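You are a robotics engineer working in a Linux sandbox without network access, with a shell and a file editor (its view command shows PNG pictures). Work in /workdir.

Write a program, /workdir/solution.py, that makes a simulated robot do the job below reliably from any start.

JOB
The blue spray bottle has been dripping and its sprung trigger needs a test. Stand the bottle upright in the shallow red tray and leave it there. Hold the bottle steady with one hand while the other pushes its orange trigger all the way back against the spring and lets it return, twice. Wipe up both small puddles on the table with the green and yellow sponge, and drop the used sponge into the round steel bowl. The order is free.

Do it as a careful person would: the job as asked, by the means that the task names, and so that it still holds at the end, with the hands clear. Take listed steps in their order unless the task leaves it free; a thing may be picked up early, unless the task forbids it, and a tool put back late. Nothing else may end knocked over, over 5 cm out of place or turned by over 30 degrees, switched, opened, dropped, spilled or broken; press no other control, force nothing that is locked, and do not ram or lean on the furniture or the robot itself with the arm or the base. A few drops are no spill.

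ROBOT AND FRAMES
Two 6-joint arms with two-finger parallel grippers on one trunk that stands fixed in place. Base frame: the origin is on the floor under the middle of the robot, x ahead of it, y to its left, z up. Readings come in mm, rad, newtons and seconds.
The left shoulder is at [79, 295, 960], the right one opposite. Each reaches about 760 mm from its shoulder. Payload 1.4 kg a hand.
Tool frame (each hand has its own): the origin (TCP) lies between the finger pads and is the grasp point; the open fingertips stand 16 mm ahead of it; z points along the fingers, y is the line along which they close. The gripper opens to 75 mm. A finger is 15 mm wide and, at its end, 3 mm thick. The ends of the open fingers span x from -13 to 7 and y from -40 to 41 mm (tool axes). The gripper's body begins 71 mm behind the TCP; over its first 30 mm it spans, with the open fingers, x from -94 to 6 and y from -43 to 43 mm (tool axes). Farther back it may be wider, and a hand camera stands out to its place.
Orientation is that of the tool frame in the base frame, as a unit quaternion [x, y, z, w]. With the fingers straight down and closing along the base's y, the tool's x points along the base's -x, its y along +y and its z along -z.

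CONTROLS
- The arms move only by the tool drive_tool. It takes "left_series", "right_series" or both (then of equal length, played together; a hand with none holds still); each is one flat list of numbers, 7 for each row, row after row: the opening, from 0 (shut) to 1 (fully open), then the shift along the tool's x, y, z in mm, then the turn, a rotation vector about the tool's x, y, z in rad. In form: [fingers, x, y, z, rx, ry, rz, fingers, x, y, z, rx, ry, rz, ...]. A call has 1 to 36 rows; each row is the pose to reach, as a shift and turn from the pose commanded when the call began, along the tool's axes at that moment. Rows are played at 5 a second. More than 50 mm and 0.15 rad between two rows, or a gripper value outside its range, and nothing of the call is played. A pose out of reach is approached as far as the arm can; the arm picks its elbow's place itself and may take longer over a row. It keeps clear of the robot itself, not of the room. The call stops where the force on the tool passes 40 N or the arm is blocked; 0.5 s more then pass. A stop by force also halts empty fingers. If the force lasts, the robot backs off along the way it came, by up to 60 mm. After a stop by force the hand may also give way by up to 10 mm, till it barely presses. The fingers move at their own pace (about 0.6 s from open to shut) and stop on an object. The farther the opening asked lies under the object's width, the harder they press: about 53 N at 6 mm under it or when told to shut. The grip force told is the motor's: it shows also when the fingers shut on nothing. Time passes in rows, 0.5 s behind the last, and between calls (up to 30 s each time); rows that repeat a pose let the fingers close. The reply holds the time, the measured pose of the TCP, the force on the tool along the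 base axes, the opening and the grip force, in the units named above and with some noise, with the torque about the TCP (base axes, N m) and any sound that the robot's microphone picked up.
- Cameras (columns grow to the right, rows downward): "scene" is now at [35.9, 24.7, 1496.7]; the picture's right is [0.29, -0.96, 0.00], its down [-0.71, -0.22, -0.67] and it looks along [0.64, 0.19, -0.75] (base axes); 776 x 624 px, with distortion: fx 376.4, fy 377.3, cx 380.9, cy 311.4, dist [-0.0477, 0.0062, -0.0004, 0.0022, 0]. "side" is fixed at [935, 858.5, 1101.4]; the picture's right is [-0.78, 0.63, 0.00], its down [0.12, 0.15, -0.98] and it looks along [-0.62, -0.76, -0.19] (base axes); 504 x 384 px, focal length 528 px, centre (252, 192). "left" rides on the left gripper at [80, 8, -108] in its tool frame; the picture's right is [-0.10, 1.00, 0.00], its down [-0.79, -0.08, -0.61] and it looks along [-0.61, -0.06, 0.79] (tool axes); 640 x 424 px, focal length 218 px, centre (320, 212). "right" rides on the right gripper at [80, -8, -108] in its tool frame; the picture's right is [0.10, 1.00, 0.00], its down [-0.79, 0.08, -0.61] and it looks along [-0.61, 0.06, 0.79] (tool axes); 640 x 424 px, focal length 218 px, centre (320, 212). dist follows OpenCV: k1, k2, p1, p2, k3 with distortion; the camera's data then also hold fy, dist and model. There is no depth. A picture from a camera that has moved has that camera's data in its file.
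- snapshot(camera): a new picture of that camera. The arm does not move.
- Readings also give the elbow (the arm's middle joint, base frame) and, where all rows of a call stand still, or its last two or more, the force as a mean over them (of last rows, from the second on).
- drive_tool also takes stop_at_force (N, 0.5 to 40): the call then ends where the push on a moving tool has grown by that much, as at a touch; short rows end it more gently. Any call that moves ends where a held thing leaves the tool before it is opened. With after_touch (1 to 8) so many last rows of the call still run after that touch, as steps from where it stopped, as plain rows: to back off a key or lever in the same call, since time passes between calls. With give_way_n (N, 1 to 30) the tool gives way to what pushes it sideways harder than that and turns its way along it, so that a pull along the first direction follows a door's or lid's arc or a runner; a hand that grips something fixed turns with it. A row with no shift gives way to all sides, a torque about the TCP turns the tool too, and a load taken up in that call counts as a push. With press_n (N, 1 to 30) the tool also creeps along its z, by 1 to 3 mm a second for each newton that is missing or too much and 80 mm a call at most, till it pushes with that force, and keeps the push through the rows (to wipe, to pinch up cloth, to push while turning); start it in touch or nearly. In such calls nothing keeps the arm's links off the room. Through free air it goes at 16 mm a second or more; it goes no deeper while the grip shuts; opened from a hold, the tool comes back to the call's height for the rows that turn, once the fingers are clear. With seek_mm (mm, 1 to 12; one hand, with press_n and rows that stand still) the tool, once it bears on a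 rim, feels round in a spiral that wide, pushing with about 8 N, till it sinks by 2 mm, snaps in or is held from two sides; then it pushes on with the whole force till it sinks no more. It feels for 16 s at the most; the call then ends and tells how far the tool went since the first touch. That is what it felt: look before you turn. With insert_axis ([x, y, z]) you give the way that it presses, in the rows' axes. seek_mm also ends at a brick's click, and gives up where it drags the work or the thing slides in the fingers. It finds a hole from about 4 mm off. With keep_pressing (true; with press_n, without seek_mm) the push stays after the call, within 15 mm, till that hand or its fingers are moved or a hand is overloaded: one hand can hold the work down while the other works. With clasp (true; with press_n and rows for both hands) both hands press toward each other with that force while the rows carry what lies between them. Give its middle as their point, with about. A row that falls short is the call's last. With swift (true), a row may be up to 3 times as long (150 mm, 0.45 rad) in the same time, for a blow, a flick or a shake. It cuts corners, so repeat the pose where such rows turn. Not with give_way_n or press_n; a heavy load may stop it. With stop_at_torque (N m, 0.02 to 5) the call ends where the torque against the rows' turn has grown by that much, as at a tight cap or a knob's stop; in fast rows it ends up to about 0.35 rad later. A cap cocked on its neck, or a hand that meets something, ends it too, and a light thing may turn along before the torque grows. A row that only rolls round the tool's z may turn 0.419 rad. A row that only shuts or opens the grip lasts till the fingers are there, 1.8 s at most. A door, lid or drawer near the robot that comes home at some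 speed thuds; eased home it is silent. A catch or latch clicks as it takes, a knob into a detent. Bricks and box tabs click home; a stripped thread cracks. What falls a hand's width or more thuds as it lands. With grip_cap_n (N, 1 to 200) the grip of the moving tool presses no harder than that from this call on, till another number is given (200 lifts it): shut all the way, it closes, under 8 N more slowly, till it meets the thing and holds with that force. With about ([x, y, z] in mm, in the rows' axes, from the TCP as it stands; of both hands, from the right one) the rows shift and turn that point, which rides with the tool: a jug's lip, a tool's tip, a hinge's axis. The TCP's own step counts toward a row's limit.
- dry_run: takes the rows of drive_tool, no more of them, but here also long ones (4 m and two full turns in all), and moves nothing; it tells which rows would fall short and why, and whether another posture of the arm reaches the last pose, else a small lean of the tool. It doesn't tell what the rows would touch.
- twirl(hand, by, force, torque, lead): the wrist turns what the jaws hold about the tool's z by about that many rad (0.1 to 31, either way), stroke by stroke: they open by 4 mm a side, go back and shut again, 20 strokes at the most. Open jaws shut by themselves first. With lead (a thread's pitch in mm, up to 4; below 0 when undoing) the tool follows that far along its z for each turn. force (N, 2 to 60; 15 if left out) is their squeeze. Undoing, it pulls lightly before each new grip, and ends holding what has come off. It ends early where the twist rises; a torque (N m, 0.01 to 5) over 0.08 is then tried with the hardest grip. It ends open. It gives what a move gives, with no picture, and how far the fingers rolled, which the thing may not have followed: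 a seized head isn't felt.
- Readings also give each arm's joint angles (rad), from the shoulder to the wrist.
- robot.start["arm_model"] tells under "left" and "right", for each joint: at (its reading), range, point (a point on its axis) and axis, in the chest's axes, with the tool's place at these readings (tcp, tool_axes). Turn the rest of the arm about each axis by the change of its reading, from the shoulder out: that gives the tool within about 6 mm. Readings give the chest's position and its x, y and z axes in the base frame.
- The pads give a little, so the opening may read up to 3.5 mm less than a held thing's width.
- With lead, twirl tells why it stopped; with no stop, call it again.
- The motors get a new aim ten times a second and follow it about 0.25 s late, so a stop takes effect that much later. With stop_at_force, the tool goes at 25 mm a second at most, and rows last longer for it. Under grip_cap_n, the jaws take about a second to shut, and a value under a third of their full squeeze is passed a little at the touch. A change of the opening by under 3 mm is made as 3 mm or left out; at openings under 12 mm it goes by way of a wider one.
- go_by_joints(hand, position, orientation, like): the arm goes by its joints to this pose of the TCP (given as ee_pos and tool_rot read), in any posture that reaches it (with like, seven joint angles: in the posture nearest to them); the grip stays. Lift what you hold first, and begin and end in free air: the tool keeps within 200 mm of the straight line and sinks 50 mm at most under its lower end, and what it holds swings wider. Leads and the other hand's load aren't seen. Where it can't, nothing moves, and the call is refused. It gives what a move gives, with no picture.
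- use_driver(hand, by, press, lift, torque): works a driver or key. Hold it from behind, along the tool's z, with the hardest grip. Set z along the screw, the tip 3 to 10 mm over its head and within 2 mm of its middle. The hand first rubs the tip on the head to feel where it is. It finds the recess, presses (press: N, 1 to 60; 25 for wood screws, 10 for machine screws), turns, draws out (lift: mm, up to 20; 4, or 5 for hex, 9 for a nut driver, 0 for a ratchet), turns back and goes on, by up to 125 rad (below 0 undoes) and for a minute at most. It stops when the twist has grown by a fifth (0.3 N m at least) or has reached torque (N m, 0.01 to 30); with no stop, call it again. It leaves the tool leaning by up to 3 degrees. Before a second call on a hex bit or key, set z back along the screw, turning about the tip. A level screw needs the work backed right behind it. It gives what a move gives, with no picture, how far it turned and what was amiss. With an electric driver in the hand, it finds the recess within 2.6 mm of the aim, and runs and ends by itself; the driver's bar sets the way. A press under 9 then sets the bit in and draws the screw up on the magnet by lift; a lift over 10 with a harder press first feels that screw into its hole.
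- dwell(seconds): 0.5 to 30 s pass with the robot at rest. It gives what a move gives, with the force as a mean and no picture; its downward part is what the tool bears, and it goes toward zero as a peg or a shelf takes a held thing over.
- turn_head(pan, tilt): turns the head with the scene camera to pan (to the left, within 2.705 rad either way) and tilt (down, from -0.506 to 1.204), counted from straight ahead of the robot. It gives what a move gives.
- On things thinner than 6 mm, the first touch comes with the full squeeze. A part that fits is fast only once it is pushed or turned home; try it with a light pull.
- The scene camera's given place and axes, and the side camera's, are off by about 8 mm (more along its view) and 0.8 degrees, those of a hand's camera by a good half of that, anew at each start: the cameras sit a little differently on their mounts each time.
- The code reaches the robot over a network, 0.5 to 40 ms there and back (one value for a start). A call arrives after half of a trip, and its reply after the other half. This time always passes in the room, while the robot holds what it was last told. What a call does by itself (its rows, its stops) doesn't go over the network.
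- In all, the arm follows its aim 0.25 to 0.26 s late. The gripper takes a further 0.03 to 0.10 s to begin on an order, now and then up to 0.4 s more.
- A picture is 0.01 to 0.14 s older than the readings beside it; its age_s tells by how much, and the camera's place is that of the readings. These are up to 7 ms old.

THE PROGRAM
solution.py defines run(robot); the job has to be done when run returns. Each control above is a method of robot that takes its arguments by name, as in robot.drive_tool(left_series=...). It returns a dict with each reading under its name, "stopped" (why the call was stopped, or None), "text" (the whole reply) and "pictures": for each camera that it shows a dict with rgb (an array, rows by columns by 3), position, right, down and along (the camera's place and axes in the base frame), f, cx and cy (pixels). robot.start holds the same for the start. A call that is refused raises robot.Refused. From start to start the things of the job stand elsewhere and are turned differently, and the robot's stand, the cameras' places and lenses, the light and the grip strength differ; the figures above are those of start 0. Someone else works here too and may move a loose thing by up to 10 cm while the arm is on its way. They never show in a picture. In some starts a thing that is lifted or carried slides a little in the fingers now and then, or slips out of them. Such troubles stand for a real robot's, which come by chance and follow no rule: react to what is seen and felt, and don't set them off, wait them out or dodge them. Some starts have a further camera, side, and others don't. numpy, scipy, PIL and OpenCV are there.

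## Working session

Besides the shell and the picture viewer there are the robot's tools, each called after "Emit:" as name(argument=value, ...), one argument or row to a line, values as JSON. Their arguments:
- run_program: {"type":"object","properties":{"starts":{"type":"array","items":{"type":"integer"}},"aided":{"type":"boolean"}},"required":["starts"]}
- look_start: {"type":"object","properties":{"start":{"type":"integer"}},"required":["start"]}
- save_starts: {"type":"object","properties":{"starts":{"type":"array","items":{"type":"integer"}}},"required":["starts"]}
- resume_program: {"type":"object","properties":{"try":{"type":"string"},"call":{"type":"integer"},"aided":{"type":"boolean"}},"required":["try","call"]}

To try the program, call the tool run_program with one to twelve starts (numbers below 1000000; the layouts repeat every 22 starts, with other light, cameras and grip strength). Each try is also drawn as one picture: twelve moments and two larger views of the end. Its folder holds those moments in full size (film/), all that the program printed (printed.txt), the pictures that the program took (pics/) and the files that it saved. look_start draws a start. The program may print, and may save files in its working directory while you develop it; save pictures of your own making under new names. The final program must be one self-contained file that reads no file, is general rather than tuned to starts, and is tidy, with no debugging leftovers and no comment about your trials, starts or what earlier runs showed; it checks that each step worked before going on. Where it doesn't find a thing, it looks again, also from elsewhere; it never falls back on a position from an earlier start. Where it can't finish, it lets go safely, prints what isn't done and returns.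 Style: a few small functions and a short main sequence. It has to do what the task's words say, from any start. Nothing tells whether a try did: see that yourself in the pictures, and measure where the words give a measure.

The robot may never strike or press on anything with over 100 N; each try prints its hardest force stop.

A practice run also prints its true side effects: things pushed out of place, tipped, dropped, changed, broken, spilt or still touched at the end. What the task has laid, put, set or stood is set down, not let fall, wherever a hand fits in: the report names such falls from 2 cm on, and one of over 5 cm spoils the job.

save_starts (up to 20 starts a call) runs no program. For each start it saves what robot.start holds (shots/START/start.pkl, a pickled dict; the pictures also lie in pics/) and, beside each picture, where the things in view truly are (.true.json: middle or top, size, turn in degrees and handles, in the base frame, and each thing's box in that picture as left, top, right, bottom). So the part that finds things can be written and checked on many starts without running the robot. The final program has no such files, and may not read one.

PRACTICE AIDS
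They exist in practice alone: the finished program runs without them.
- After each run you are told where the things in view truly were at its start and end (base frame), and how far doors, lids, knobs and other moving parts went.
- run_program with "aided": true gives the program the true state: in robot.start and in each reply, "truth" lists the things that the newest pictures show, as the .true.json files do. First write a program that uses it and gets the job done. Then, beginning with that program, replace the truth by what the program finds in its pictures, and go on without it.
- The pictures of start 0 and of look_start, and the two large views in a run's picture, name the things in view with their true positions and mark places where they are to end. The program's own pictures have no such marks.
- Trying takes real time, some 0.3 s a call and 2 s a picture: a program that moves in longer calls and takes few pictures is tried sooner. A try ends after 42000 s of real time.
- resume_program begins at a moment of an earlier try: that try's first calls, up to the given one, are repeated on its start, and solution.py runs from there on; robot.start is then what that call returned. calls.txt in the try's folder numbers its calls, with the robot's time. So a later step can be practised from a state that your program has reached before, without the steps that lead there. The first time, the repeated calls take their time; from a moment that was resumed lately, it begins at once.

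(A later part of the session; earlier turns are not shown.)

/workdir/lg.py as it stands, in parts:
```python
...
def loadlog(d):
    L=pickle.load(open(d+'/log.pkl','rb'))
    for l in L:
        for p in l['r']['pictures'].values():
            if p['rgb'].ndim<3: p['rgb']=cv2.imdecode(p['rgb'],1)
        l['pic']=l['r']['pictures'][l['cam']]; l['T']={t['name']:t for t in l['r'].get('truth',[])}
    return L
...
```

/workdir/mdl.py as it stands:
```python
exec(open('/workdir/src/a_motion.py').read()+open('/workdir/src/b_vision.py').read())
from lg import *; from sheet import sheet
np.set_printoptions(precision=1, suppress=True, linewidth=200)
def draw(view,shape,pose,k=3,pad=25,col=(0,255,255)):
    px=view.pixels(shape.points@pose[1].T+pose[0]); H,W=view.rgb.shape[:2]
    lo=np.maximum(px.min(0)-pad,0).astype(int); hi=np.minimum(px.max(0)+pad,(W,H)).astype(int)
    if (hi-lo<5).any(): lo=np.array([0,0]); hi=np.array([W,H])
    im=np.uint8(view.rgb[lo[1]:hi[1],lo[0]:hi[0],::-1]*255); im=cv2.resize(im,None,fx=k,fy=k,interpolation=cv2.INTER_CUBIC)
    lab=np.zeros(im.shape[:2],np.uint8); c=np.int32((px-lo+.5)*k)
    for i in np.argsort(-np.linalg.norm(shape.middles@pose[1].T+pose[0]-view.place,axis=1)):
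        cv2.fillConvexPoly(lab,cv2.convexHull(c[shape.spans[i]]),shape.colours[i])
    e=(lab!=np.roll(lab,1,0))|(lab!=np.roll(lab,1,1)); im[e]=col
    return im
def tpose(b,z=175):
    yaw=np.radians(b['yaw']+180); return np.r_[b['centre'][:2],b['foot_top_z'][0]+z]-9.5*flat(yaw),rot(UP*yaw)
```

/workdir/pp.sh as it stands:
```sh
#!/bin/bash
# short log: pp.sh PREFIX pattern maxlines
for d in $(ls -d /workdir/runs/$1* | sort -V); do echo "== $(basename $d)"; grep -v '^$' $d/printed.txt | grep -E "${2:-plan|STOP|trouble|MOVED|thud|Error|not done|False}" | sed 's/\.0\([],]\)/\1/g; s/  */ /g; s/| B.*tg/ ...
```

View /workdir/v/b.png

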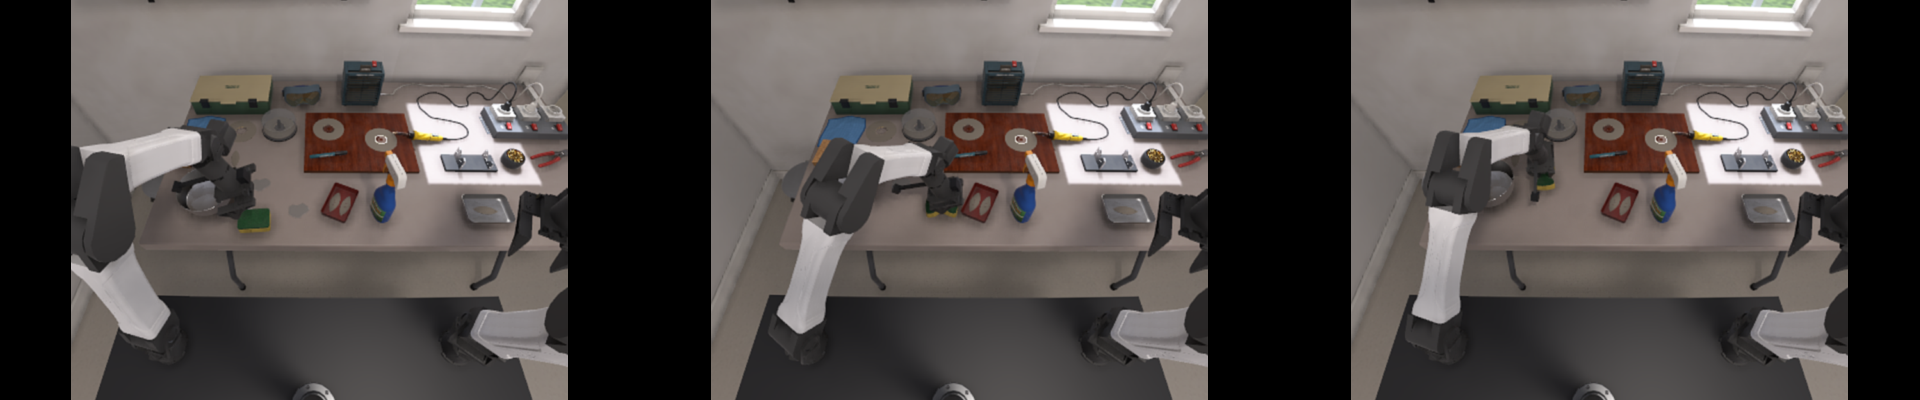

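Emit:
run_program(
  starts=[1013,1023,1026],
  aided=true,
)

```text
start 1013: the program ran to its end; ended at 73 s after 93 calls; force stops 0; side effects: none; picture: runs/024_start1013/film.png
truly, at the start (base frame, mm): spray bottle middle [453.0, -205.0, 872.0], turned -164.0 degrees; red scrap tray middle [473.0, -83.0, 771.0], turned 156.0 degrees; glass cleaner bottle trigger middle [483.0, -196.0, 940.0], turned to -0.0 degrees (shut 0.0, open 20.0); sponge middle [405.0, 180.0, 776.0]; rinse bowl middle [435.0, 344.0, 791.0], turned 175.0 degrees; steel dish middle [450.0, -550.0, 771.0], turned -90.0 degrees; pierced flasher leaf middle [451.0, -550.0, 765.0], turned -88.0 degrees; spoilt leaf middle [480.0, -67.0, 765.0], turned 164.0 degrees; spoilt leaf middle [466.0, -100.0, 765.0], turned -11.0 degrees
truly, at the end (base frame, mm): spray bottle middle [453.0, -205.0, 872.0], turned -164.0 degrees; red scrap tray middle [473.0, -83.0, 771.0], turned 156.0 degrees; glass cleaner bottle trigger middle [483.0, -196.0, 940.0], turned to -0.0 degrees (shut 0.0, open 20.0); sponge middle [439.0, 342.0, 781.0]; rinse bowl middle [435.0, 344.0, 791.0], turned 175.0 degrees; steel dish middle [450.0, -550.0, 771.0], turned -90.0 degrees; pierced flasher leaf middle [451.0, -550.0, 765.0], turned -88.0 degrees
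truly, parts that move: glass cleaner bottle trigger turns from 0 (shut) to 20 (open) degrees: -0 at the start, -0 to -0 on the way, -0 at the end

start 1023: the program ran to its end; ended at 77 s after 93 calls; force stops 0; side effects: none; picture: runs/024_start1023/film.png
truly, at the start (base frame, mm): spray bottle middle [434.0, -348.0, 872.0], turned -13.0 degrees; red scrap tray middle [391.0, -81.0, 771.0], turned 85.0 degrees; glass cleaner bottle trigger middle [404.0, -341.0, 940.0], turned to -0.0 degrees (shut 0.0, open 20.0); sponge middle [445.0, 199.0, 776.0]; rinse bowl middle [459.0, 372.0, 791.0], turned -92.0 degrees; steel dish middle [450.0, -550.0, 771.0], turned -90.0 degrees; spoilt leaf middle [372.0, -80.0, 765.0], turned -82.0 degrees; pierced flasher leaf middle [451.0, -550.0, 765.0], turned -88.0 degrees; spoilt leaf middle [408.0, -83.0, 765.0], turned 93.0 degrees
truly, at the end (base frame, mm): spray bottle middle [434.0, -348.0, 872.0], turned -13.0 degrees; red scrap tray middle [391.0, -81.0, 771.0], turned 85.0 degrees; glass cleaner bottle trigger middle [404.0, -341.0, 940.0], turned to -0.0 degrees (shut 0.0, open 20.0); sponge middle [459.0, 376.0, 780.0]; rinse bowl middle [459.0, 372.0, 791.0], turned -92.0 degrees; steel dish middle [450.0, -550.0, 771.0], turned -90.0 degrees; pierced flasher leaf middle [451.0, -550.0, 765.0], turned -88.0 degrees
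truly, parts that move: glass cleaner bottle trigger turns from 0 (shut) to 20 (open) degrees: -0 at the start, -0 to -0 on the way, -0 at the end; left tackle box latch turns from 0 (shut) to 80 (open) degrees: -0 at the start, -0 to -0 on the way, -0 at the end

start 1026: the program ran to its end; ended at 80 s after 99 calls; force stops 0; side effects: none; picture: runs/024_start1026/film.png
truly, at the start (base frame, mm): spray bottle middle [469.0, -279.0, 872.0], turned 2.0 degrees; red scrap tray middle [572.0, -72.0, 771.0], turned -94.0 degrees; glass cleaner bottle trigger middle [439.0, -280.0, 940.0], turned to -0.0 degrees (shut 0.0, open 20.0); sponge middle [420.0, 203.0, 776.0]; rinse bowl middle [460.0, 445.0, 791.0], turned 8.0 degrees; steel dish middle [500.0, -550.0, 771.0], turned -90.0 degrees; pierced flasher leaf middle [501.0, -550.0, 765.0], turned -88.0 degrees; spoilt leaf middle [555.0, -71.0, 765.0], turned -86.0 degrees
truly, at the end (base frame, mm): spray bottle middle [469.0, -279.0, 872.0], turned 2.0 degrees; red scrap tray middle [566.0, -86.0, 771.0], turned -83.0 degrees; glass cleaner bottle trigger middle [439.0, -280.0, 940.0], turned to -0.0 degrees (shut 0.0, open 20.0); sponge middle [463.0, 446.0, 780.0]; rinse bowl middle [460.0, 445.0, 791.0], turned 8.0 degrees; steel dish middle [500.0, -550.0, 771.0], turned -90.0 degrees; pierced flasher leaf middle [501.0, -550.0, 765.0], turned -88.0 degrees
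truly, parts that move: glass cleaner bottle trigger turns from 0 (shut) to 20 (open) degrees: -0 at the start, -0 to -0 on the way, -0 at the end
```

```bash
cd /workdir && ./pp.sh 024_start1013 "^   |strokes" 45 | sed 's/tray.*//' | tail -32;  ./pp.sh 024_start1026 "^   |strokes" 60 | sed 's/bowl.*tray//' | sed -n 20,36p; python3 - <<'EOF'
from mdl import *
for d in ('022_start1013','022_start1023'):
    L=loadlog('runs/'+d)
    for i in (6,7): print(d,i,L[i]['st']['left_ee_pos'],L[i]['st']['left_ft_force'])
EOF
```

```text
 20 25 [405.3 177.5 865.3] -87 bowl [435, 344, 791] 
 21 26 [407.8 136.6 875.8] -88 bowl [435, 344, 791] 
 22 26 [407.6 98.8 872 ] -90 bowl [435, 344, 791] 
 23 28 [408.4 60 875.1] -92 bowl [435, 344, 791] 
 24 29 [410.2 56.1 804.5] -92 bowl [435, 344, 791] 
 25 30 [407.4 58.3 799.1] -92 bowl [435, 344, 791] 
 26 31 [409.2 57.3 788.4] -92 bowl [435, 344, 791] 
 27 37 [458 38.3 781.4] -92 bowl [435, 344, 791] 
c27 p6 t37 strokes 2 0 3.6
 28 39 [448.2 46.7 836.8] -92 bowl [435, 344, 791] 
 29 40 [458.2 39.4 875.7] -92 bowl [435, 344, 791] 
 30 42 [474.9 56.7 879.1] -74 bowl [435, 344, 791] 
 31 43 [491.3 80.2 879.6] -54 bowl [435, 344, 791] 
 32 44 [512.7 95.1 881.4] -36 bowl [435, 344, 791] 
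 33 45 [527.2 115.6 874.5] -18 bowl [435, 344, 791] 
 34 46 [543.7 136.2 875.8] 2 bowl [435, 344, 791] 
 35 48 [545.1 136.6 803.4] 2 bowl [435, 344, 791] 
 36 49 [545.5 136.5 788.6] 2 bowl [435, 344, 791] 
 37 55 [572.8 167.8 780.8] 2 bowl [435, 344, 791] 
 38 57 [553.8 177.9 837.5] 2 bowl [435, 344, 791] 
 39 58 [571.7 171 873.9] 2 bowl [435, 344, 791] 
 40 60 [540.7 210.9 878.4] 3 bowl [435, 344, 791] 
 41 61 [504.8 257.5 874 ] 4 bowl [435, 344, 791] 
 42 62 [470.3 298.4 875.5] 6 bowl [435, 344, 791] 
 43 63 [438 342.4 876.3] 7 bowl [435, 344, 791] 
 45 64 [437.3 342.2 866.1] 7 bowl [435, 344, 791] 
 46 65 [434.6 341.7 859.5] 7 bowl [435, 344, 791] 
 47 67 [439.7 341 800.8] 7 bowl [435, 344, 791] 
 49 68 [439.5 340.6 800.5] 7 bowl [435, 344, 791] 
 50 69 [434.2 340.2 819.2] 7 bowl [435, 344, 791] 
 51 71 [440.2 341.7 888.8] 7 bowl [435, 344, 791] 
 52 73 [ 201.6 421 1015.3] 34 bowl [435, 344, 791] 
 28 36 [461.9 31.5 786.9] -61  [572, -72, 771]
 29 42 [514.8 27.4 779.5] -62  [566, -86, 771]
c29 p6 t42 strokes -13 0 1.6
 30 44 [502.2 40.5 828.3] -61  [566, -86, 771]
 31 46 [516.2 29.8 877.5] -61  [566, -86, 771]
 32 47 [535.3 62.2 878.6] -46  [566, -86, 771]
 33 48 [562.7 102.4 886 ] -29  [566, -86, 771]
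 34 50 [582.7 141.4 873.5] -13  [566, -86, 771]
 35 51 [585.6 140.9 805.6] -13  [566, -86, 771]
 36 52 [584.1 140.3 800.8] -13  [566, -86, 771]
 37 53 [585.8 139.8 787.2] -13  [566, -86, 771]
 38 59 [621.2 163.6 780.2] -14  [566, -86, 771]
 39 61 [602.3 174.1 831.1] -13  [566, -86, 771]
 40 63 [620.9 167.8 873.5] -13  [566, -86, 771]
 41 64 [596.4 210.5 879 ] -8  [566, -86, 771]
 42 65 [567.1 259.8 873.8] -2  [566, -86, 771]
 43 66 [538.7 304.5 875.4] 3  [566, -86, 771]
022_start1013 6 [437.7, 343.0, 875.5] [1.8, -0.2, -0.2]
022_start1013 7 [435.9, 342.0, 799.5] [0.6, -0.4, 2.7]
022_start1023 6 [460.5, 373.1, 875.9] [7.9, 2.1, -0.4]
022_start1023 7 [462.8, 374.4, 800.2] [-2.8, -0.8, 5.6]
```

```bash
cd /workdir && cat mk.sh && wc -l src/*.py dev.py && cat src/a_motion.py
```

```text
cd /workdir; (cat src/a_motion.py src/b_vision.py src/c_job.py; echo; echo "SKIP_WIPE = SKIP_BOTTLE = PEEK = False"; for a in "$@"; do echo "$a = True"; done; cat dev.py) > solution.py; python3 -c "import solution"
  244 src/a_motion.py
  315 src/b_vision.py
  494 src/c_job.py
   46 dev.py
 1099 total
"""Wipe up two puddles, test a spray bottle's trigger and stand the bottle in the red tray.

Lengths are in mm, angles in rad. A pose is a pair (position, rotation matrix) in the base frame.
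"""
import itertools
import re
from math import acos, asin, atan2, cos, hypot, pi, sin

import cv2
import numpy as np
from scipy.spatial.transform import Rotation

TABLE = 760.0
X, Y, UP = np.eye(3)


class Trouble(Exception):
    """A step did not work out."""


# ---------------------------------------------------------------- geometry

def rot(vector):
    return cv2.Rodrigues(np.asarray(vector, float))[0]


def rotvec(matrix):
    return Rotation.from_matrix(matrix).as_rotvec()


def flat(heading):
    return np.array([cos(heading), sin(heading), 0.0])


def wrap(angle, period=2 * pi):
    return (angle + period / 2) % period - period / 2


def tool(heading, lean, roll=0.0):
    """Fingers down, leant toward `heading`; without roll the hand camera is on the near side."""
    return rot(UP * heading) @ rot(Y * (pi - lean)) @ rot(UP * roll)


def chained(first, second):
    """The second pose, given in the frame of the first, in the base frame."""
    return first[0] + first[1] @ second[0], first[1] @ second[1]


def inverse(pose):
    return -pose[1].T @ pose[0], pose[1].T


def raised(pose, height):
    return pose[0] + height * UP, pose[1]


# ---------------------------------------------------------------- arms

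SHOULDER, UPPER_ARM, FOREARM, WRIST = 20.0, 264.0, 252.2, 74.0
FOREARM_KINK = 0.240
HAND = np.array([44.0, 0.0, 166.0])
LIMITS = np.array([[-2.5, -1.53, 0.35, -1.53, -1.53, -2.05], [2.5, 2.05, 2.75, 1.53, 1.53, 2.05]])
HAND_BALLS = np.array([[-3, 38, 6, 12], [-3, -38, 6, 12], [-20, 42, -30, 22], [-20, -42, -30, 22],
                       [-45, 0, -95, 55], [80, 0, -108, 32], [-44, 0, -166, 48]], float)
TRUNK_FRONT, TRUNK_TOP = 160.0, 850.0


class Arm:
    """One arm: its kinematics, and moves that work against the give of its soft joints."""

    def __init__(self, robot, readings, hand):
        self.robot, self.readings, self.hand = robot, readings, hand
        self.base = np.add(readings["chest position"], readings["arm_model"][hand]["point"][0] * (X + Y))
        side = np.sign(self.base[1])
        self.home = np.array([200.0, side * 420, 1015.0]), tool(side * 0.6, 0)
        self.opening, self.taken_at, self.camera_offsets, self.setbacks = 1.0, None, [], []

    def read(self, name):
        return np.array(self.readings[f"{self.hand}_{name}"])

    @property
    def pose(self):
        return self.read("ee_pos"), Rotation.from_quat(self.read("tool_rot")).as_matrix()

    def look(self):
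        """A view from the hand's camera, whose place is corrected by all sightings of the open fingers so far."""
        view = View(self.robot.snapshot(camera=self.hand)["pictures"][self.hand])
        if self.read("gripper_width") > 74:
            self.camera_offsets.append(camera_offset(view, self.pose))
        view.place += self.pose[1] @ np.median(self.camera_offsets or [np.zeros(3)], axis=0)
        return view

    def joints(self, pose):
        """Swivel, shoulder, elbow and three wrist angles that give the pose."""
        x, y, z = pose[0] - pose[1] @ HAND - self.base
        swivel = atan2(y, x)
        m = rot(UP * -swivel) @ pose[1]
        pitch = atan2(m[0, 2], m[2, 2]) % (2 * pi)
        out, z = hypot(x, y) - SHOULDER - WRIST * sin(pitch), z - WRIST * cos(pitch)
        bend = (out ** 2 + z ** 2 - UPPER_ARM ** 2 - FOREARM ** 2) / (2 * UPPER_ARM * FOREARM)
        bend = acos(max(-1.0, min(1.0, bend))) - max(0.0, bend - 1)
        shoulder = atan2(out, z) - atan2(FOREARM * sin(bend), UPPER_ARM + FOREARM * cos(bend))
        elbow = bend + FOREARM_KINK
        return np.array([swivel, shoulder, elbow, pitch - shoulder - elbow,
                         -asin(max(-1.0, min(1.0, m[1, 2]))), atan2(m[1, 0], m[1, 1])])

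    def slack(self, *poses):
        """How far the arm stays from its joints' limits and from the trunk in all these poses; below 0: out of reach."""
        angles = np.array([self.joints(pose) for pose in poses])
        least = min((angles - LIMITS[0]).min(), (LIMITS[1] - angles).min())
        return least if least < 0 else min(least, *(gap_to_trunk(self.balls(each)) / 150 for each in angles))

    def chain(self, angles):
        """The elbow, the wrist and the tool's pose at these joint angles."""
        swivel, shoulder, elbow, wrist, bend, roll = angles
        out, pitch = flat(swivel), shoulder + elbow + wrist
        links = [(SHOULDER, pi / 2), (UPPER_ARM, shoulder), (FOREARM, shoulder + elbow - FOREARM_KINK), (WRIST, pitch)]
        points = self.base + np.cumsum([n * (sin(a) * out + cos(a) * UP) for n, a in links], axis=0)
        turn = rot(UP * swivel) @ rot(Y * pitch) @ rot(X * bend) @ rot(UP * roll)
        return points[1], points[2], (points[3] + turn @ HAND, turn)

    def balls(self, angles):
        """Centres and radii of balls that cover the hand and the forearm."""
        elbow, wrist, (place, turn) = self.chain(angles)
        centres = np.vstack([place + HAND_BALLS[:, :3] @ turn.T, np.linspace(wrist, elbow, 5)])
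        return centres, np.r_[HAND_BALLS[:, 3], [45] * 5]

    def outward(self, place):
        """The heading from the arm's base to the place."""
        return atan2(place[1] - self.base[1], place[0] - self.base[0])

    def play(self, poses, **options):
        """Go through the poses, counted from the first."""
        for first in range(0, len(poses) - 1, 36):
            place, turn = poses[first]
            rows = [np.r_[self.opening, turn.T @ (p - place), rotvec(turn.T @ r)] for p, r in poses[first + 1:first + 37]]
            self.readings.update(self.robot.drive_tool(**{f"{self.hand}_series": np.ravel(rows).tolist()}, **options))
            if self.readings["stopped"]:
                raise Trouble(self.readings["stopped"])
            if any(float(short) > 20 for short in re.findall(r"short by ([\d.]+) mm", self.readings["text"])):
                raise Trouble(f"the {self.hand} arm can't get there")

    def line(self, goal, step=30):
        place, turn = self.pose
        shift, spin = goal[0] - place, rotvec(goal[1] @ turn.T)
        count = int(max(np.linalg.norm(shift) / step, np.linalg.norm(spin) / 0.11)) + 1
        self.play([(place + shift * t, rot(spin * t) @ turn) for t in np.linspace(0, 1, count + 1)])

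    def level_way(self, start, goal):
        """Waypoints that keep a carried thing level and turn it about the upright the way the wrist allows."""
        first, last = (self.outward(place) + wrap(atan2(-turn[0, 1], turn[1, 1]) - self.outward(place)) for place, turn in (start, goal))
        rest = rotvec(rot(UP * (first - last)) @ goal[1] @ start[1].T)
        count = int(max(np.linalg.norm(goal[0] - start[0]) / 55, abs(last - first) / 0.35)) + 1
        return [(start[0] + (goal[0] - start[0]) * t, rot(UP * (last - first) * t) @ rot(rest * t) @ start[1])
                for t in np.linspace(0, 1, count + 1)[1:]]

    def sweep(self, goal):
        """Carry something level to the goal, making up for the arm's droop at each waypoint."""
        for waypoint in self.level_way(self.pose, goal):
            self.line(waypoint, step=20)

    def settle(self, goal, within=2.0, tries=5):
        """Add what is still missing to the command until the readings are at the goal."""
        for _ in range(tries):
            place, turn = self.pose
            if np.linalg.norm(goal[0] - place) < within and np.linalg.norm(rotvec(goal[1] @ turn.T)) < within / 70:
                break
            self.line(goal, step=15)

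    def creep(self, goal, step=9):
        """Go straight to the goal in short steps, so that the sticking joints can't pull the hand aside."""
        start = self.pose[0]
        for place in np.linspace(start, goal[0], int(np.linalg.norm(goal[0] - start) / step) + 2)[1:-1]:
            self.settle((place, goal[1]), within=4, tries=2)
        self.settle(goal)

    def lift(self, height):
        """Raise the hand step by step to this height, so that the arm takes a load without swinging aside."""
        place, turn = self.pose
        for _ in range(20):
            if self.pose[0][2] < height - 4:
                self.line((np.r_[place[:2], min(height, self.pose[0][2] + 16)], turn))

    def set_down(self, goal):
        """Lower the hand over the goal until it sinks no more. Well above the goal it insists longer, as joints stick."""
        heights = [self.pose[0][2]]
        for _ in range(25):
            self.line((np.r_[goal[0][:2], heights[-1] - 8], goal[1]))
            heights.append(self.pose[0][2])
            steps = 3 if heights[-1] < goal[0][2] + 11 else 7
            if len(heights) > steps and heights[-1 - steps] - heights[-1] < 3.5:
                break
        note("down", np.array(heights) - goal[0][2], self.pose[0] - goal[0])

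    def grip(self, opening, **options):
        self.opening = opening
        self.play([self.pose] * 4, **options)
        return float(self.read("gripper_width"))

    def release(self, away):
        """Open the fingers and draw them back by this shift."""
        place, turn = self.pose
        self.taken_at = None
        self.grip(1)
        self.line((place + away * 0.3, turn), step=15)
        self.line((place + away, turn), step=20)

    def travel(self, goal, obstacles):
        """Swing to the goal by the joints, round the obstacles (centres and radii of balls)."""
        start, end = self.joints(self.pose), self.joints(goal)
        need = np.min([(38, 38, 20)] + [clearance(self.balls(angles), obstacles) for angles in (start, end)], axis=0) - 3
        chance = np.random.default_rng(0)
        for spread in np.linspace(0, 0.9, 400):
            via = np.clip((start + end) / 2 + spread * chance.normal(size=6), LIMITS[0] + 0.05, LIMITS[1] - 0.05)
            path = np.vstack([np.linspace(start, via, 60), np.linspace(via, end, 60)])
            if all((clearance(self.balls(angles), obstacles) > need).all() for angles in path[::4]):
                return self.play(thinned([self.chain(angles)[2] for angles in path]))
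        raise Trouble(f"no free way for the {self.hand} arm")


def thinned(poses):
    """As few of the poses as the limits on a row allow."""
    kept = [poses[0]]
    for pose, after in zip(poses[1:], poses[2:]):
        if np.linalg.norm(after[0] - kept[-1][0]) > 42 or np.linalg.norm(rotvec(after[1] @ kept[-1][1].T)) > 0.145:
            kept.append(pose)
    return kept + [poses[-1]]


def gap(balls, others):
    """The least gap between two sets of balls."""
    return (np.linalg.norm(balls[0][:, None] - others[0], axis=2) - balls[1][:, None] - others[1]).min()


def gap_to_trunk(balls):
    """The least gap to the plate that carries the arms and to the pole that carries the head."""
    (x, y, z), radii = balls[0].T, balls[1]
    plate = np.hypot(np.maximum(x - TRUNK_FRONT, 0), np.maximum(z - TRUNK_TOP, 0))
    return (np.minimum(plate, np.hypot(x, y)) - radii).min() - 10


def clearance(balls, obstacles):
    """The least gaps to the obstacles, to the low things on the table and to the trunk."""
    return np.array([gap(balls, obstacles), (balls[0][:, 2] - balls[1]).min() - TABLE - 70, gap_to_trunk(balls)])
```

```bash
cd /workdir && cat src/b_vision.py
```

```text
# ---------------------------------------------------------------- pictures

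def ramp(value, low, high):
    return np.clip((value - low) / (high - low), 0, 1)


def band(value, low, high, edge):
    return ramp(value, low - edge, low + edge) * ramp(value, high + edge, high - edge)


HUES = {"blue": (208, 255, 4, 0.4), "orange": (21, 40, 3, 0.6), "green": (75, 160, 10, 0.25),
        "yellow": (38, 75, 3, 0.42), "red": (-25, 10.5, 2, 0.27)}


def balanced(rgb):
    """The picture with its colour cast taken out: its pale parts get the room's usual, slightly warm tone."""
    logs = np.log(cv2.GaussianBlur(rgb, (0, 0), 1) + 0.01)
    pale = logs[(np.ptp(logs, axis=2) < 0.5) & (-2 < logs.mean(axis=2)) & (logs.max(axis=2) < -0.05)]
    cast = np.median(pale - pale.mean(axis=1, keepdims=True), axis=0) if len(pale) else 0
    return rgb * np.exp(np.float32([0.05, 0, -0.05]) - cast)


def colour_shares(rgb):
    """For each colour, how much of each pixel has it. At an edge that is half, however blurred."""
    hue, sat, value = cv2.split(cv2.cvtColor(cv2.GaussianBlur(rgb, (0, 0), 0.6), cv2.COLOR_RGB2HSV))
    hue, light, near = (hue + 60) % 360 - 60, value / np.median(value), np.ones((5, 5), np.uint8)
    shares = {"pale": ramp(sat, 0.42, 0.28), "bright": ramp(light, 0.9, 1.5), "tinted": ramp(sat, 0.23, 0.31)}
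    shares["dark"] = shares["pale"] * ramp(light, 0.75, 0.55)
    for name, (low, high, edge, least) in HUES.items():
        fits = band(hue, low, high, edge) * ramp(value, 0.05, 0.1)
        strength = fits * sat * value
        core = cv2.dilate(fits * ramp(sat, least - 0.06, least + 0.06), near)
        shares[name] = core * ramp(strength / (cv2.dilate(strength, near) + 1e-3), 0.2, 0.65) * ramp(sat / least, 0.35, 0.7)
    return shares


class View:
    """A picture with its camera, and for each colour how much each pixel speaks for it (-1 to 1)."""

    COLOURS = ("none", "blue", "label", "orange", "white", "green", "yellow", "red", "lining", "table")

    def __init__(self, picture):
        self.rgb = balanced(picture["rgb"].astype(np.float32) / 255)
        self.place = np.array(picture["position"], float)
        self.axes = np.column_stack([picture["right"], picture["down"], picture["along"]])
        self.focal = np.array([picture["f"], picture.get("fy", picture["f"])])
        self.centre = np.array([picture["cx"], picture["cy"]])
        self.lens = np.array(picture.get("dist", np.zeros(5)), float)
        self.is_a = colour_shares(self.rgb)
        odds = {name: 2 * share - 1 for name, share in self.is_a.items()}
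        odds.update(none=0 * odds["red"], lining=self.is_a["red"], white=self.is_a["pale"] - 1 + 0.3 * self.is_a["bright"],
                    label=1.2 * np.maximum(self.is_a["blue"], self.is_a["green"]) - 0.2, table=-self.is_a["tinted"])
        self.odds = np.dstack([odds[name] * (1 - self.is_a["dark"]) for name in self.COLOURS])

    def pixels(self, points):
        local = (points - self.place) @ self.axes
        x, y = np.clip(local[:, :2] / np.maximum(local[:, 2:], 1), -3, 3).T
        k1, k2, p1, p2, k3 = self.lens
        r2 = x * x + y * y
        scale = 1 + r2 * (k1 + r2 * (k2 + r2 * k3))
        bent = [x * scale + 2 * p1 * x * y + p2 * (r2 + 2 * x * x), y * scale + 2 * p2 * x * y + p1 * (r2 + 2 * y * y)]
        return np.column_stack(bent) * self.focal + self.centre

    def at_height(self, pixels, height):
        """Where the rays through these pixels are this high above the table."""
        plain = (np.array(pixels, float).reshape(-1, 1, 2) - self.centre) / self.focal
        rays = np.insert(cv2.undistortPoints(plain, np.eye(3), self.lens)[:, 0], 2, 1, axis=1) @ self.axes.T
        return self.place + rays * (TABLE + height - self.place[2]) / rays[:, 2:]

    def patches(self, colour, height, least, most):
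        """Where the patches of a colour lie if they are this high, for those of a fitting length."""
        _, _, stats, middles = cv2.connectedComponentsWithStats(np.uint8(self.is_a[colour] > 0.5))
        for (_, _, width, depth, area), middle in zip(stats[1:], middles[1:]):
            if area > 60:
                place = self.at_height(middle, height)[0]
                if least < max(width, depth) / self.focal[0] * (place - self.place) @ self.axes[:, 2] < most:
                    yield place

    def draw(self, shape, pose):
        """The rows, columns and colours of the pixels that the shape covers at the pose."""
        pixels = self.pixels(shape.points @ pose[1].T + pose[0])
        size = np.array(self.rgb.shape[1::-1])
        low = np.clip(pixels.min(axis=0), 0, size - 1).astype(int)
        drawn = np.zeros((np.clip(pixels.max(axis=0) + 2, low + 1, size).astype(int) - low)[::-1], np.uint8)
        corners = np.int32((pixels - low) * 16)
        for i in np.argsort(-np.linalg.norm(shape.middles @ pose[1].T + pose[0] - self.place, axis=1)):
            cv2.fillConvexPoly(drawn, cv2.convexHull(corners[shape.spans[i]]), shape.colours[i], shift=4)
        rows, columns = np.nonzero(drawn)
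        return rows + low[1], columns + low[0], drawn[rows, columns]

    def match(self, shape, pose):
        """The sum of what the pixels say for the shape at the pose, and their number."""
        odds = self.odds[self.draw(shape, pose)]
        return float(odds.sum()), len(odds)

    def ignore(self, shape, pose):
        """Let this shape say nothing about what lies behind it."""
        self.odds[self.draw(shape, pose)[:2]] = 0

    def fit(self, shape, guess, doubt, rounds=30):
        """The pose near the guess at which the shape matches best, and the mean match there.

        `doubt` tells how far the guess may be off: along x, y, z and about x, y, z.
        """
        def posed(change):
            return guess[0] + (change * doubt)[:3], rot((change * doubt)[3:]) @ guess[1]

        stiffness = 0.2 * np.sqrt(self.match(shape, guess)[1] + 1)
        pose = posed(climb(lambda c: self.match(shape, posed(c))[0] - stiffness * c @ c, 6, rounds))
        total, count = self.match(shape, pose)
        return pose, total / max(count, 50)


def climb(merit, size, rounds):
    """The numbers with the highest merit, by a cloud of samples that starts round zero and closes in."""
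    chance, mean, spread = np.random.default_rng(0), np.zeros(size), np.eye(size)
    for _ in range(rounds):
        samples = chance.multivariate_normal(mean, spread, 48, method="cholesky")
        best = samples[np.argsort([-merit(sample) for sample in samples])[:10]]
        spread = 0.5 * spread + 0.5 * (best - mean).T @ (best - mean) / len(best)
        mean = best.mean(axis=0)
    return mean


# ---------------------------------------------------------------- the things' shapes

class Shape:
    """Convex parts, each a colour and the points of its hull."""

    def __init__(self, parts, origin=0.0):
        ends = np.cumsum([len(points) for _, points in parts])
        self.points = np.vstack([points for _, points in parts]) - origin
        self.spans = [slice(start, end) for start, end in zip(np.r_[0, ends], ends)]
        self.middles = np.array([self.points[span].mean(axis=0) for span in self.spans])
        self.colours = [View.COLOURS.index(colour) for colour, _ in parts]


def ovals(*rings):
    """Level ovals, each given by its height and its half axes."""
    return np.array([(a * cos(t), b * sin(t), z) for z, a, b in rings for t in np.arange(16) * pi / 8])


def slab(width, *outline):
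    """An outline in x and z with a width along y."""
    return np.array([(x, y, z) for x, z in outline for y in (-width / 2, width / 2)])


def block(length, width, low, high, corner):
    """A block with rounded upright edges."""
    middles = np.array([(1, 1), (-1, 1), (-1, -1), (1, -1)]) * (length / 2 - corner, width / 2 - corner)
    return np.array([np.r_[middle, z] + corner * flat((i + t) * pi / 2)
                     for i, middle in enumerate(middles) for t in (0, 0.5, 1) for z in (low, high)])


BOTTLE = Shape([
    ("blue", ovals((0, 38, 24), (4, 40.5, 26), (10, 40.5, 26))), ("label", ovals((10, 40.5, 26), (72, 40.5, 26))),
    ("blue", ovals((72, 40.5, 26), (88, 39, 25), (108, 30, 20), (125, 19, 15))),
    ("blue", ovals((125, 19, 15), (138, 12.3, 12.3))), ("blue", ovals((138, 12.3, 12.3), (161, 12.3, 12.3))),
    ("orange", ovals((161, 15.8, 15.8), (181, 15.8, 15.8))), ("orange", ovals((181, 10.3, 10.3), (194, 10.3, 10.3))),
    ("white", slab(23, (-15, 193), (44, 201), (44, 224), (-15, 224))),
    ("white", slab(23, (-39, 186), (-32, 183), (-15, 193), (-15, 224), (-27, 221))),
    ("orange", slab(16, (44, 207), (58, 207), (58, 223), (44, 223))),
    ("orange", slab(13, (34, 200), (39, 200), (46.5, 174), (41.5, 174))),
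    ("orange", slab(13, (46.5, 174), (41.5, 174), (37, 156), (42, 156)))], origin=170 * UP)
SPONGE = Shape([("yellow", block(90, 60, -16, 8, 5)), ("green", block(90, 60, 8, 16, 5))])
TRAY = Shape([("table", block(153, 113, 0, 0, 15)), ("red", block(125, 85, 0, 22, 7)), ("lining", block(88, 62, 12, 12.5, 15))])
COLLAR = 170.0


def heading(pose):
    return atan2(pose[1][1, 0], pose[1][0, 0])


def standing(place, yaw, height=0.0):
    return np.array([place[0], place[1], TABLE + height]), rot(UP * yaw)


def within_reach(place):
    return 230 < place[0] < 700 and abs(place[1]) < 620


# ---------------------------------------------------------------- finding things in the head camera's picture

def find(view, shape, places, rests, good):
    """The pose of a shape that rests on the table, in one of the given ways, near one of the places, or None."""
    def merit(pose):
        return view.match(shape, pose)[0]

    found = []
    for place, rest, yaws in itertools.product(filter(within_reach, places), rests, np.arange(24).reshape(4, 6) * pi / 12):
        guesses = [chained(standing(place + (x, y, 0), yaw), rest) for yaw in yaws for x in (-15, 0, 15) for y in (-15, 0, 15)]
        found.append(view.fit(shape, max(guesses, key=merit), np.array([12, 12, 0, 0, 0, 0.25]), rounds=15))
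    return max((pose for pose, quality in found if quality > good), key=merit, default=None)


def find_bottle(view):
    return find(view, BOTTLE, view.patches("blue", 85, 40, 220), [(COLLAR * UP, np.eye(3))], 0.25)


def find_sponge(view):
    face_up = find(view, SPONGE, view.patches("green", 32, 40, 140), [(16 * UP, np.eye(3))], 0.55)
    rests = [(height * UP, rot(X * roll)) for height, roll in ((16, 0), (16, pi), (30, pi / 2))]
    return face_up or find(view, SPONGE, view.patches("yellow", 25, 40, 140), rests, 0.4)


def find_tray(view, known=None):
    """The tray's pose. A known one is kept unless the picture speaks against it."""
    found = find(view, TRAY, view.patches("red", 12, 40, 200), [(0 * UP, np.eye(3))], 0.13)
    if known is not None and view.match(TRAY, known)[0] > (0.6 * view.match(TRAY, found)[0] if found else 0):
        return known
    return found


CELL = 2.0
GRID = np.dstack(np.meshgrid(np.arange(220, 780, CELL), np.arange(-640, 640, CELL), indexing="ij"))
MIDDLE = (np.abs(GRID[..., 0] - 480) < 100) & (np.abs(GRID[..., 1]) < 330)


def from_above(view, height=0.0):
    """The picture's log colours, laid on the grid at this height above the table."""
    pixels = view.pixels(np.insert(GRID, 2, TABLE + height, axis=2).reshape(-1, 3)).reshape(GRID.shape)
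    laid = cv2.remap(view.rgb, pixels.astype(np.float32), None, cv2.INTER_LINEAR)
    return np.log(cv2.GaussianBlur(laid, (0, 0), 1.2) + 0.01)


def slopes(image):
    return cv2.Sobel(image, -1, 0, 1) / 8 + 1j * cv2.Sobel(image, -1, 1, 0) / 8


def rings(view, height, radius):
    """For each grid point, how well the edges in the picture follow a level circle round it."""
    slope = slopes(from_above(view, height).mean(axis=2))
    edges = slope ** 2 / (np.abs(slope) ** 2 + 0.015 ** 2)
    offsets = (np.arange(-48, 49)[:, None] + 1j * np.arange(-48, 49)) * CELL + 1e-6
    ring = ramp(np.abs(np.abs(offsets) - radius), 6, 3) * (offsets / np.abs(offsets)) ** 2
    return sum(cv2.filter2D(part(edges), -1, part(ring), borderType=cv2.BORDER_CONSTANT)
               for part in (np.real, np.imag)) / np.abs(ring).sum()


def find_bowl(view, near=None):
    """The middle of the bowl's foot, from the circles of its rim and of its floor, or None."""
    score = np.minimum(rings(view, 62, 84), rings(view, 7, 73))
    if near is not None:
        score = (score + 0.08) * (np.linalg.norm(GRID - near[:2], axis=2) < 130)
    best = np.unravel_index(score.argmax(), score.shape)
    DBG['bowl'] = score.max(), np.where(np.linalg.norm(GRID - GRID[best], axis=2) > 25, score, 0).max()
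    return np.r_[GRID[best], TABLE] if score[best] > 0.45 else None


def against_table(view):
    """On the grid: how much bluer and how much lighter than the table round it each point is."""
    laid = from_above(view)
    layers = np.dstack([laid[..., 2] - laid[..., 0], laid.mean(axis=2)])
    smooth = np.abs(slopes(layers[..., 1])) < 0.012
    table = np.median(layers[smooth & MIDDLE], axis=0)
    for leeway in ((0.1, 0.35), (0.04, 0.12), (0.025, 0.07), (0.02, 0.05)):
        plain = np.float32(smooth & (np.abs(layers - table) < leeway).all(axis=2))[..., None]
        table = cv2.GaussianBlur(layers * plain, (0, 0), 14) / (cv2.GaussianBlur(plain, (0, 0), 14)[..., None] + 1e-4)
    return cv2.split(cv2.GaussianBlur(layers - table, (0, 0), 1))


def table_map(view):
    """Masks on the grid: where the table is bare, and where it looks wet (a little bluer and darker)."""
    tint, shade = against_table(view)
    wet = (tint - 0.5 * shade > 0.042) & (0.018 < tint) & (tint < 0.13) & (-0.17 < shade) & (shade < 0.02)
    bare = (np.abs(tint) < 0.03) & (np.abs(slopes(shade)) < 0.012)
    return bare & ~wet, wet


def wet_patches(view):
    """The middle, the area and the share of bare table round it, for each patch that looks wet."""
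    bare, wet = table_map(view)
    count, labels = cv2.connectedComponents(cv2.morphologyEx(np.uint8(wet), cv2.MORPH_OPEN, np.ones((3, 3))))
    for patch in (labels == label for label in range(1, count)):
        away = cv2.distanceTransform(np.uint8(~patch), cv2.DIST_L2, 3) * CELL
        yield np.r_[GRID[patch].mean(axis=0), TABLE], patch.sum() * CELL ** 2, bare[(8 < away) & (away < 16)].mean()


def find_puddles(view):
    """The middles of the two patches most like a small puddle on bare table, or None."""
    rated = [(around - 0.5 * abs(np.log(area / 2600)), middle) for middle, area, around in wet_patches(view)
             if within_reach(middle)]
    best = [middle for rating, middle in sorted(rated, key=lambda pair: -pair[0])[:2] if rating > 0.7]
    return best if len(best) == 2 else None


def still_wet(view, puddles):
    """The middles of what is left of the puddles."""
    return [middle for middle, area, around in wet_patches(view)
            if area > 100 and around > 0.5 and any(np.linalg.norm(middle - puddle) < 60 for puddle in puddles)]
DBG = {}


# ---------------------------------------------------------------- hand cameras

FINGER_EDGES = [((7, 39.7, 15), (7, 41.6, 0), Y), ((7, 41.6, 0), (7, 49.5, -25), Y),
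                ((-6, 37.5, 14), (-22, 37.5, -10), -Y), ((7, 38, 16), (7, 39, 16), UP)]


def camera_offset(view, pose):
    """How far a hand's camera sits from its given place (tool axes), from the open fingers' outline."""
    edge = np.vstack([np.linspace(start, end, 8) for start, end, _ in FINGER_EDGES])
    outward = np.repeat([way for _, _, way in FINGER_EDGES], 8, axis=0)
    probes = np.array([(edge + gap * outward) * (1, side, 1) for gap in (1, 3, -1, -2) for side in (1, -1)])
    probes = probes.reshape(-1, 3) @ pose[1].T + pose[0]
    shade = np.log(cv2.GaussianBlur(view.rgb.mean(axis=2), (0, 0), 0.8) + 0.02)

    def contrast(change):
        pixels = view.pixels(probes - pose[1] @ change * 5).astype(np.float32)
        outside, inside = cv2.remap(shade, pixels[None], None, cv2.INTER_LINEAR).reshape(2, -1)
        return np.tanh((outside - inside) / 0.7).sum() - 0.3 * change @ change

    return 5 * climb(contrast, 3, 30)
```

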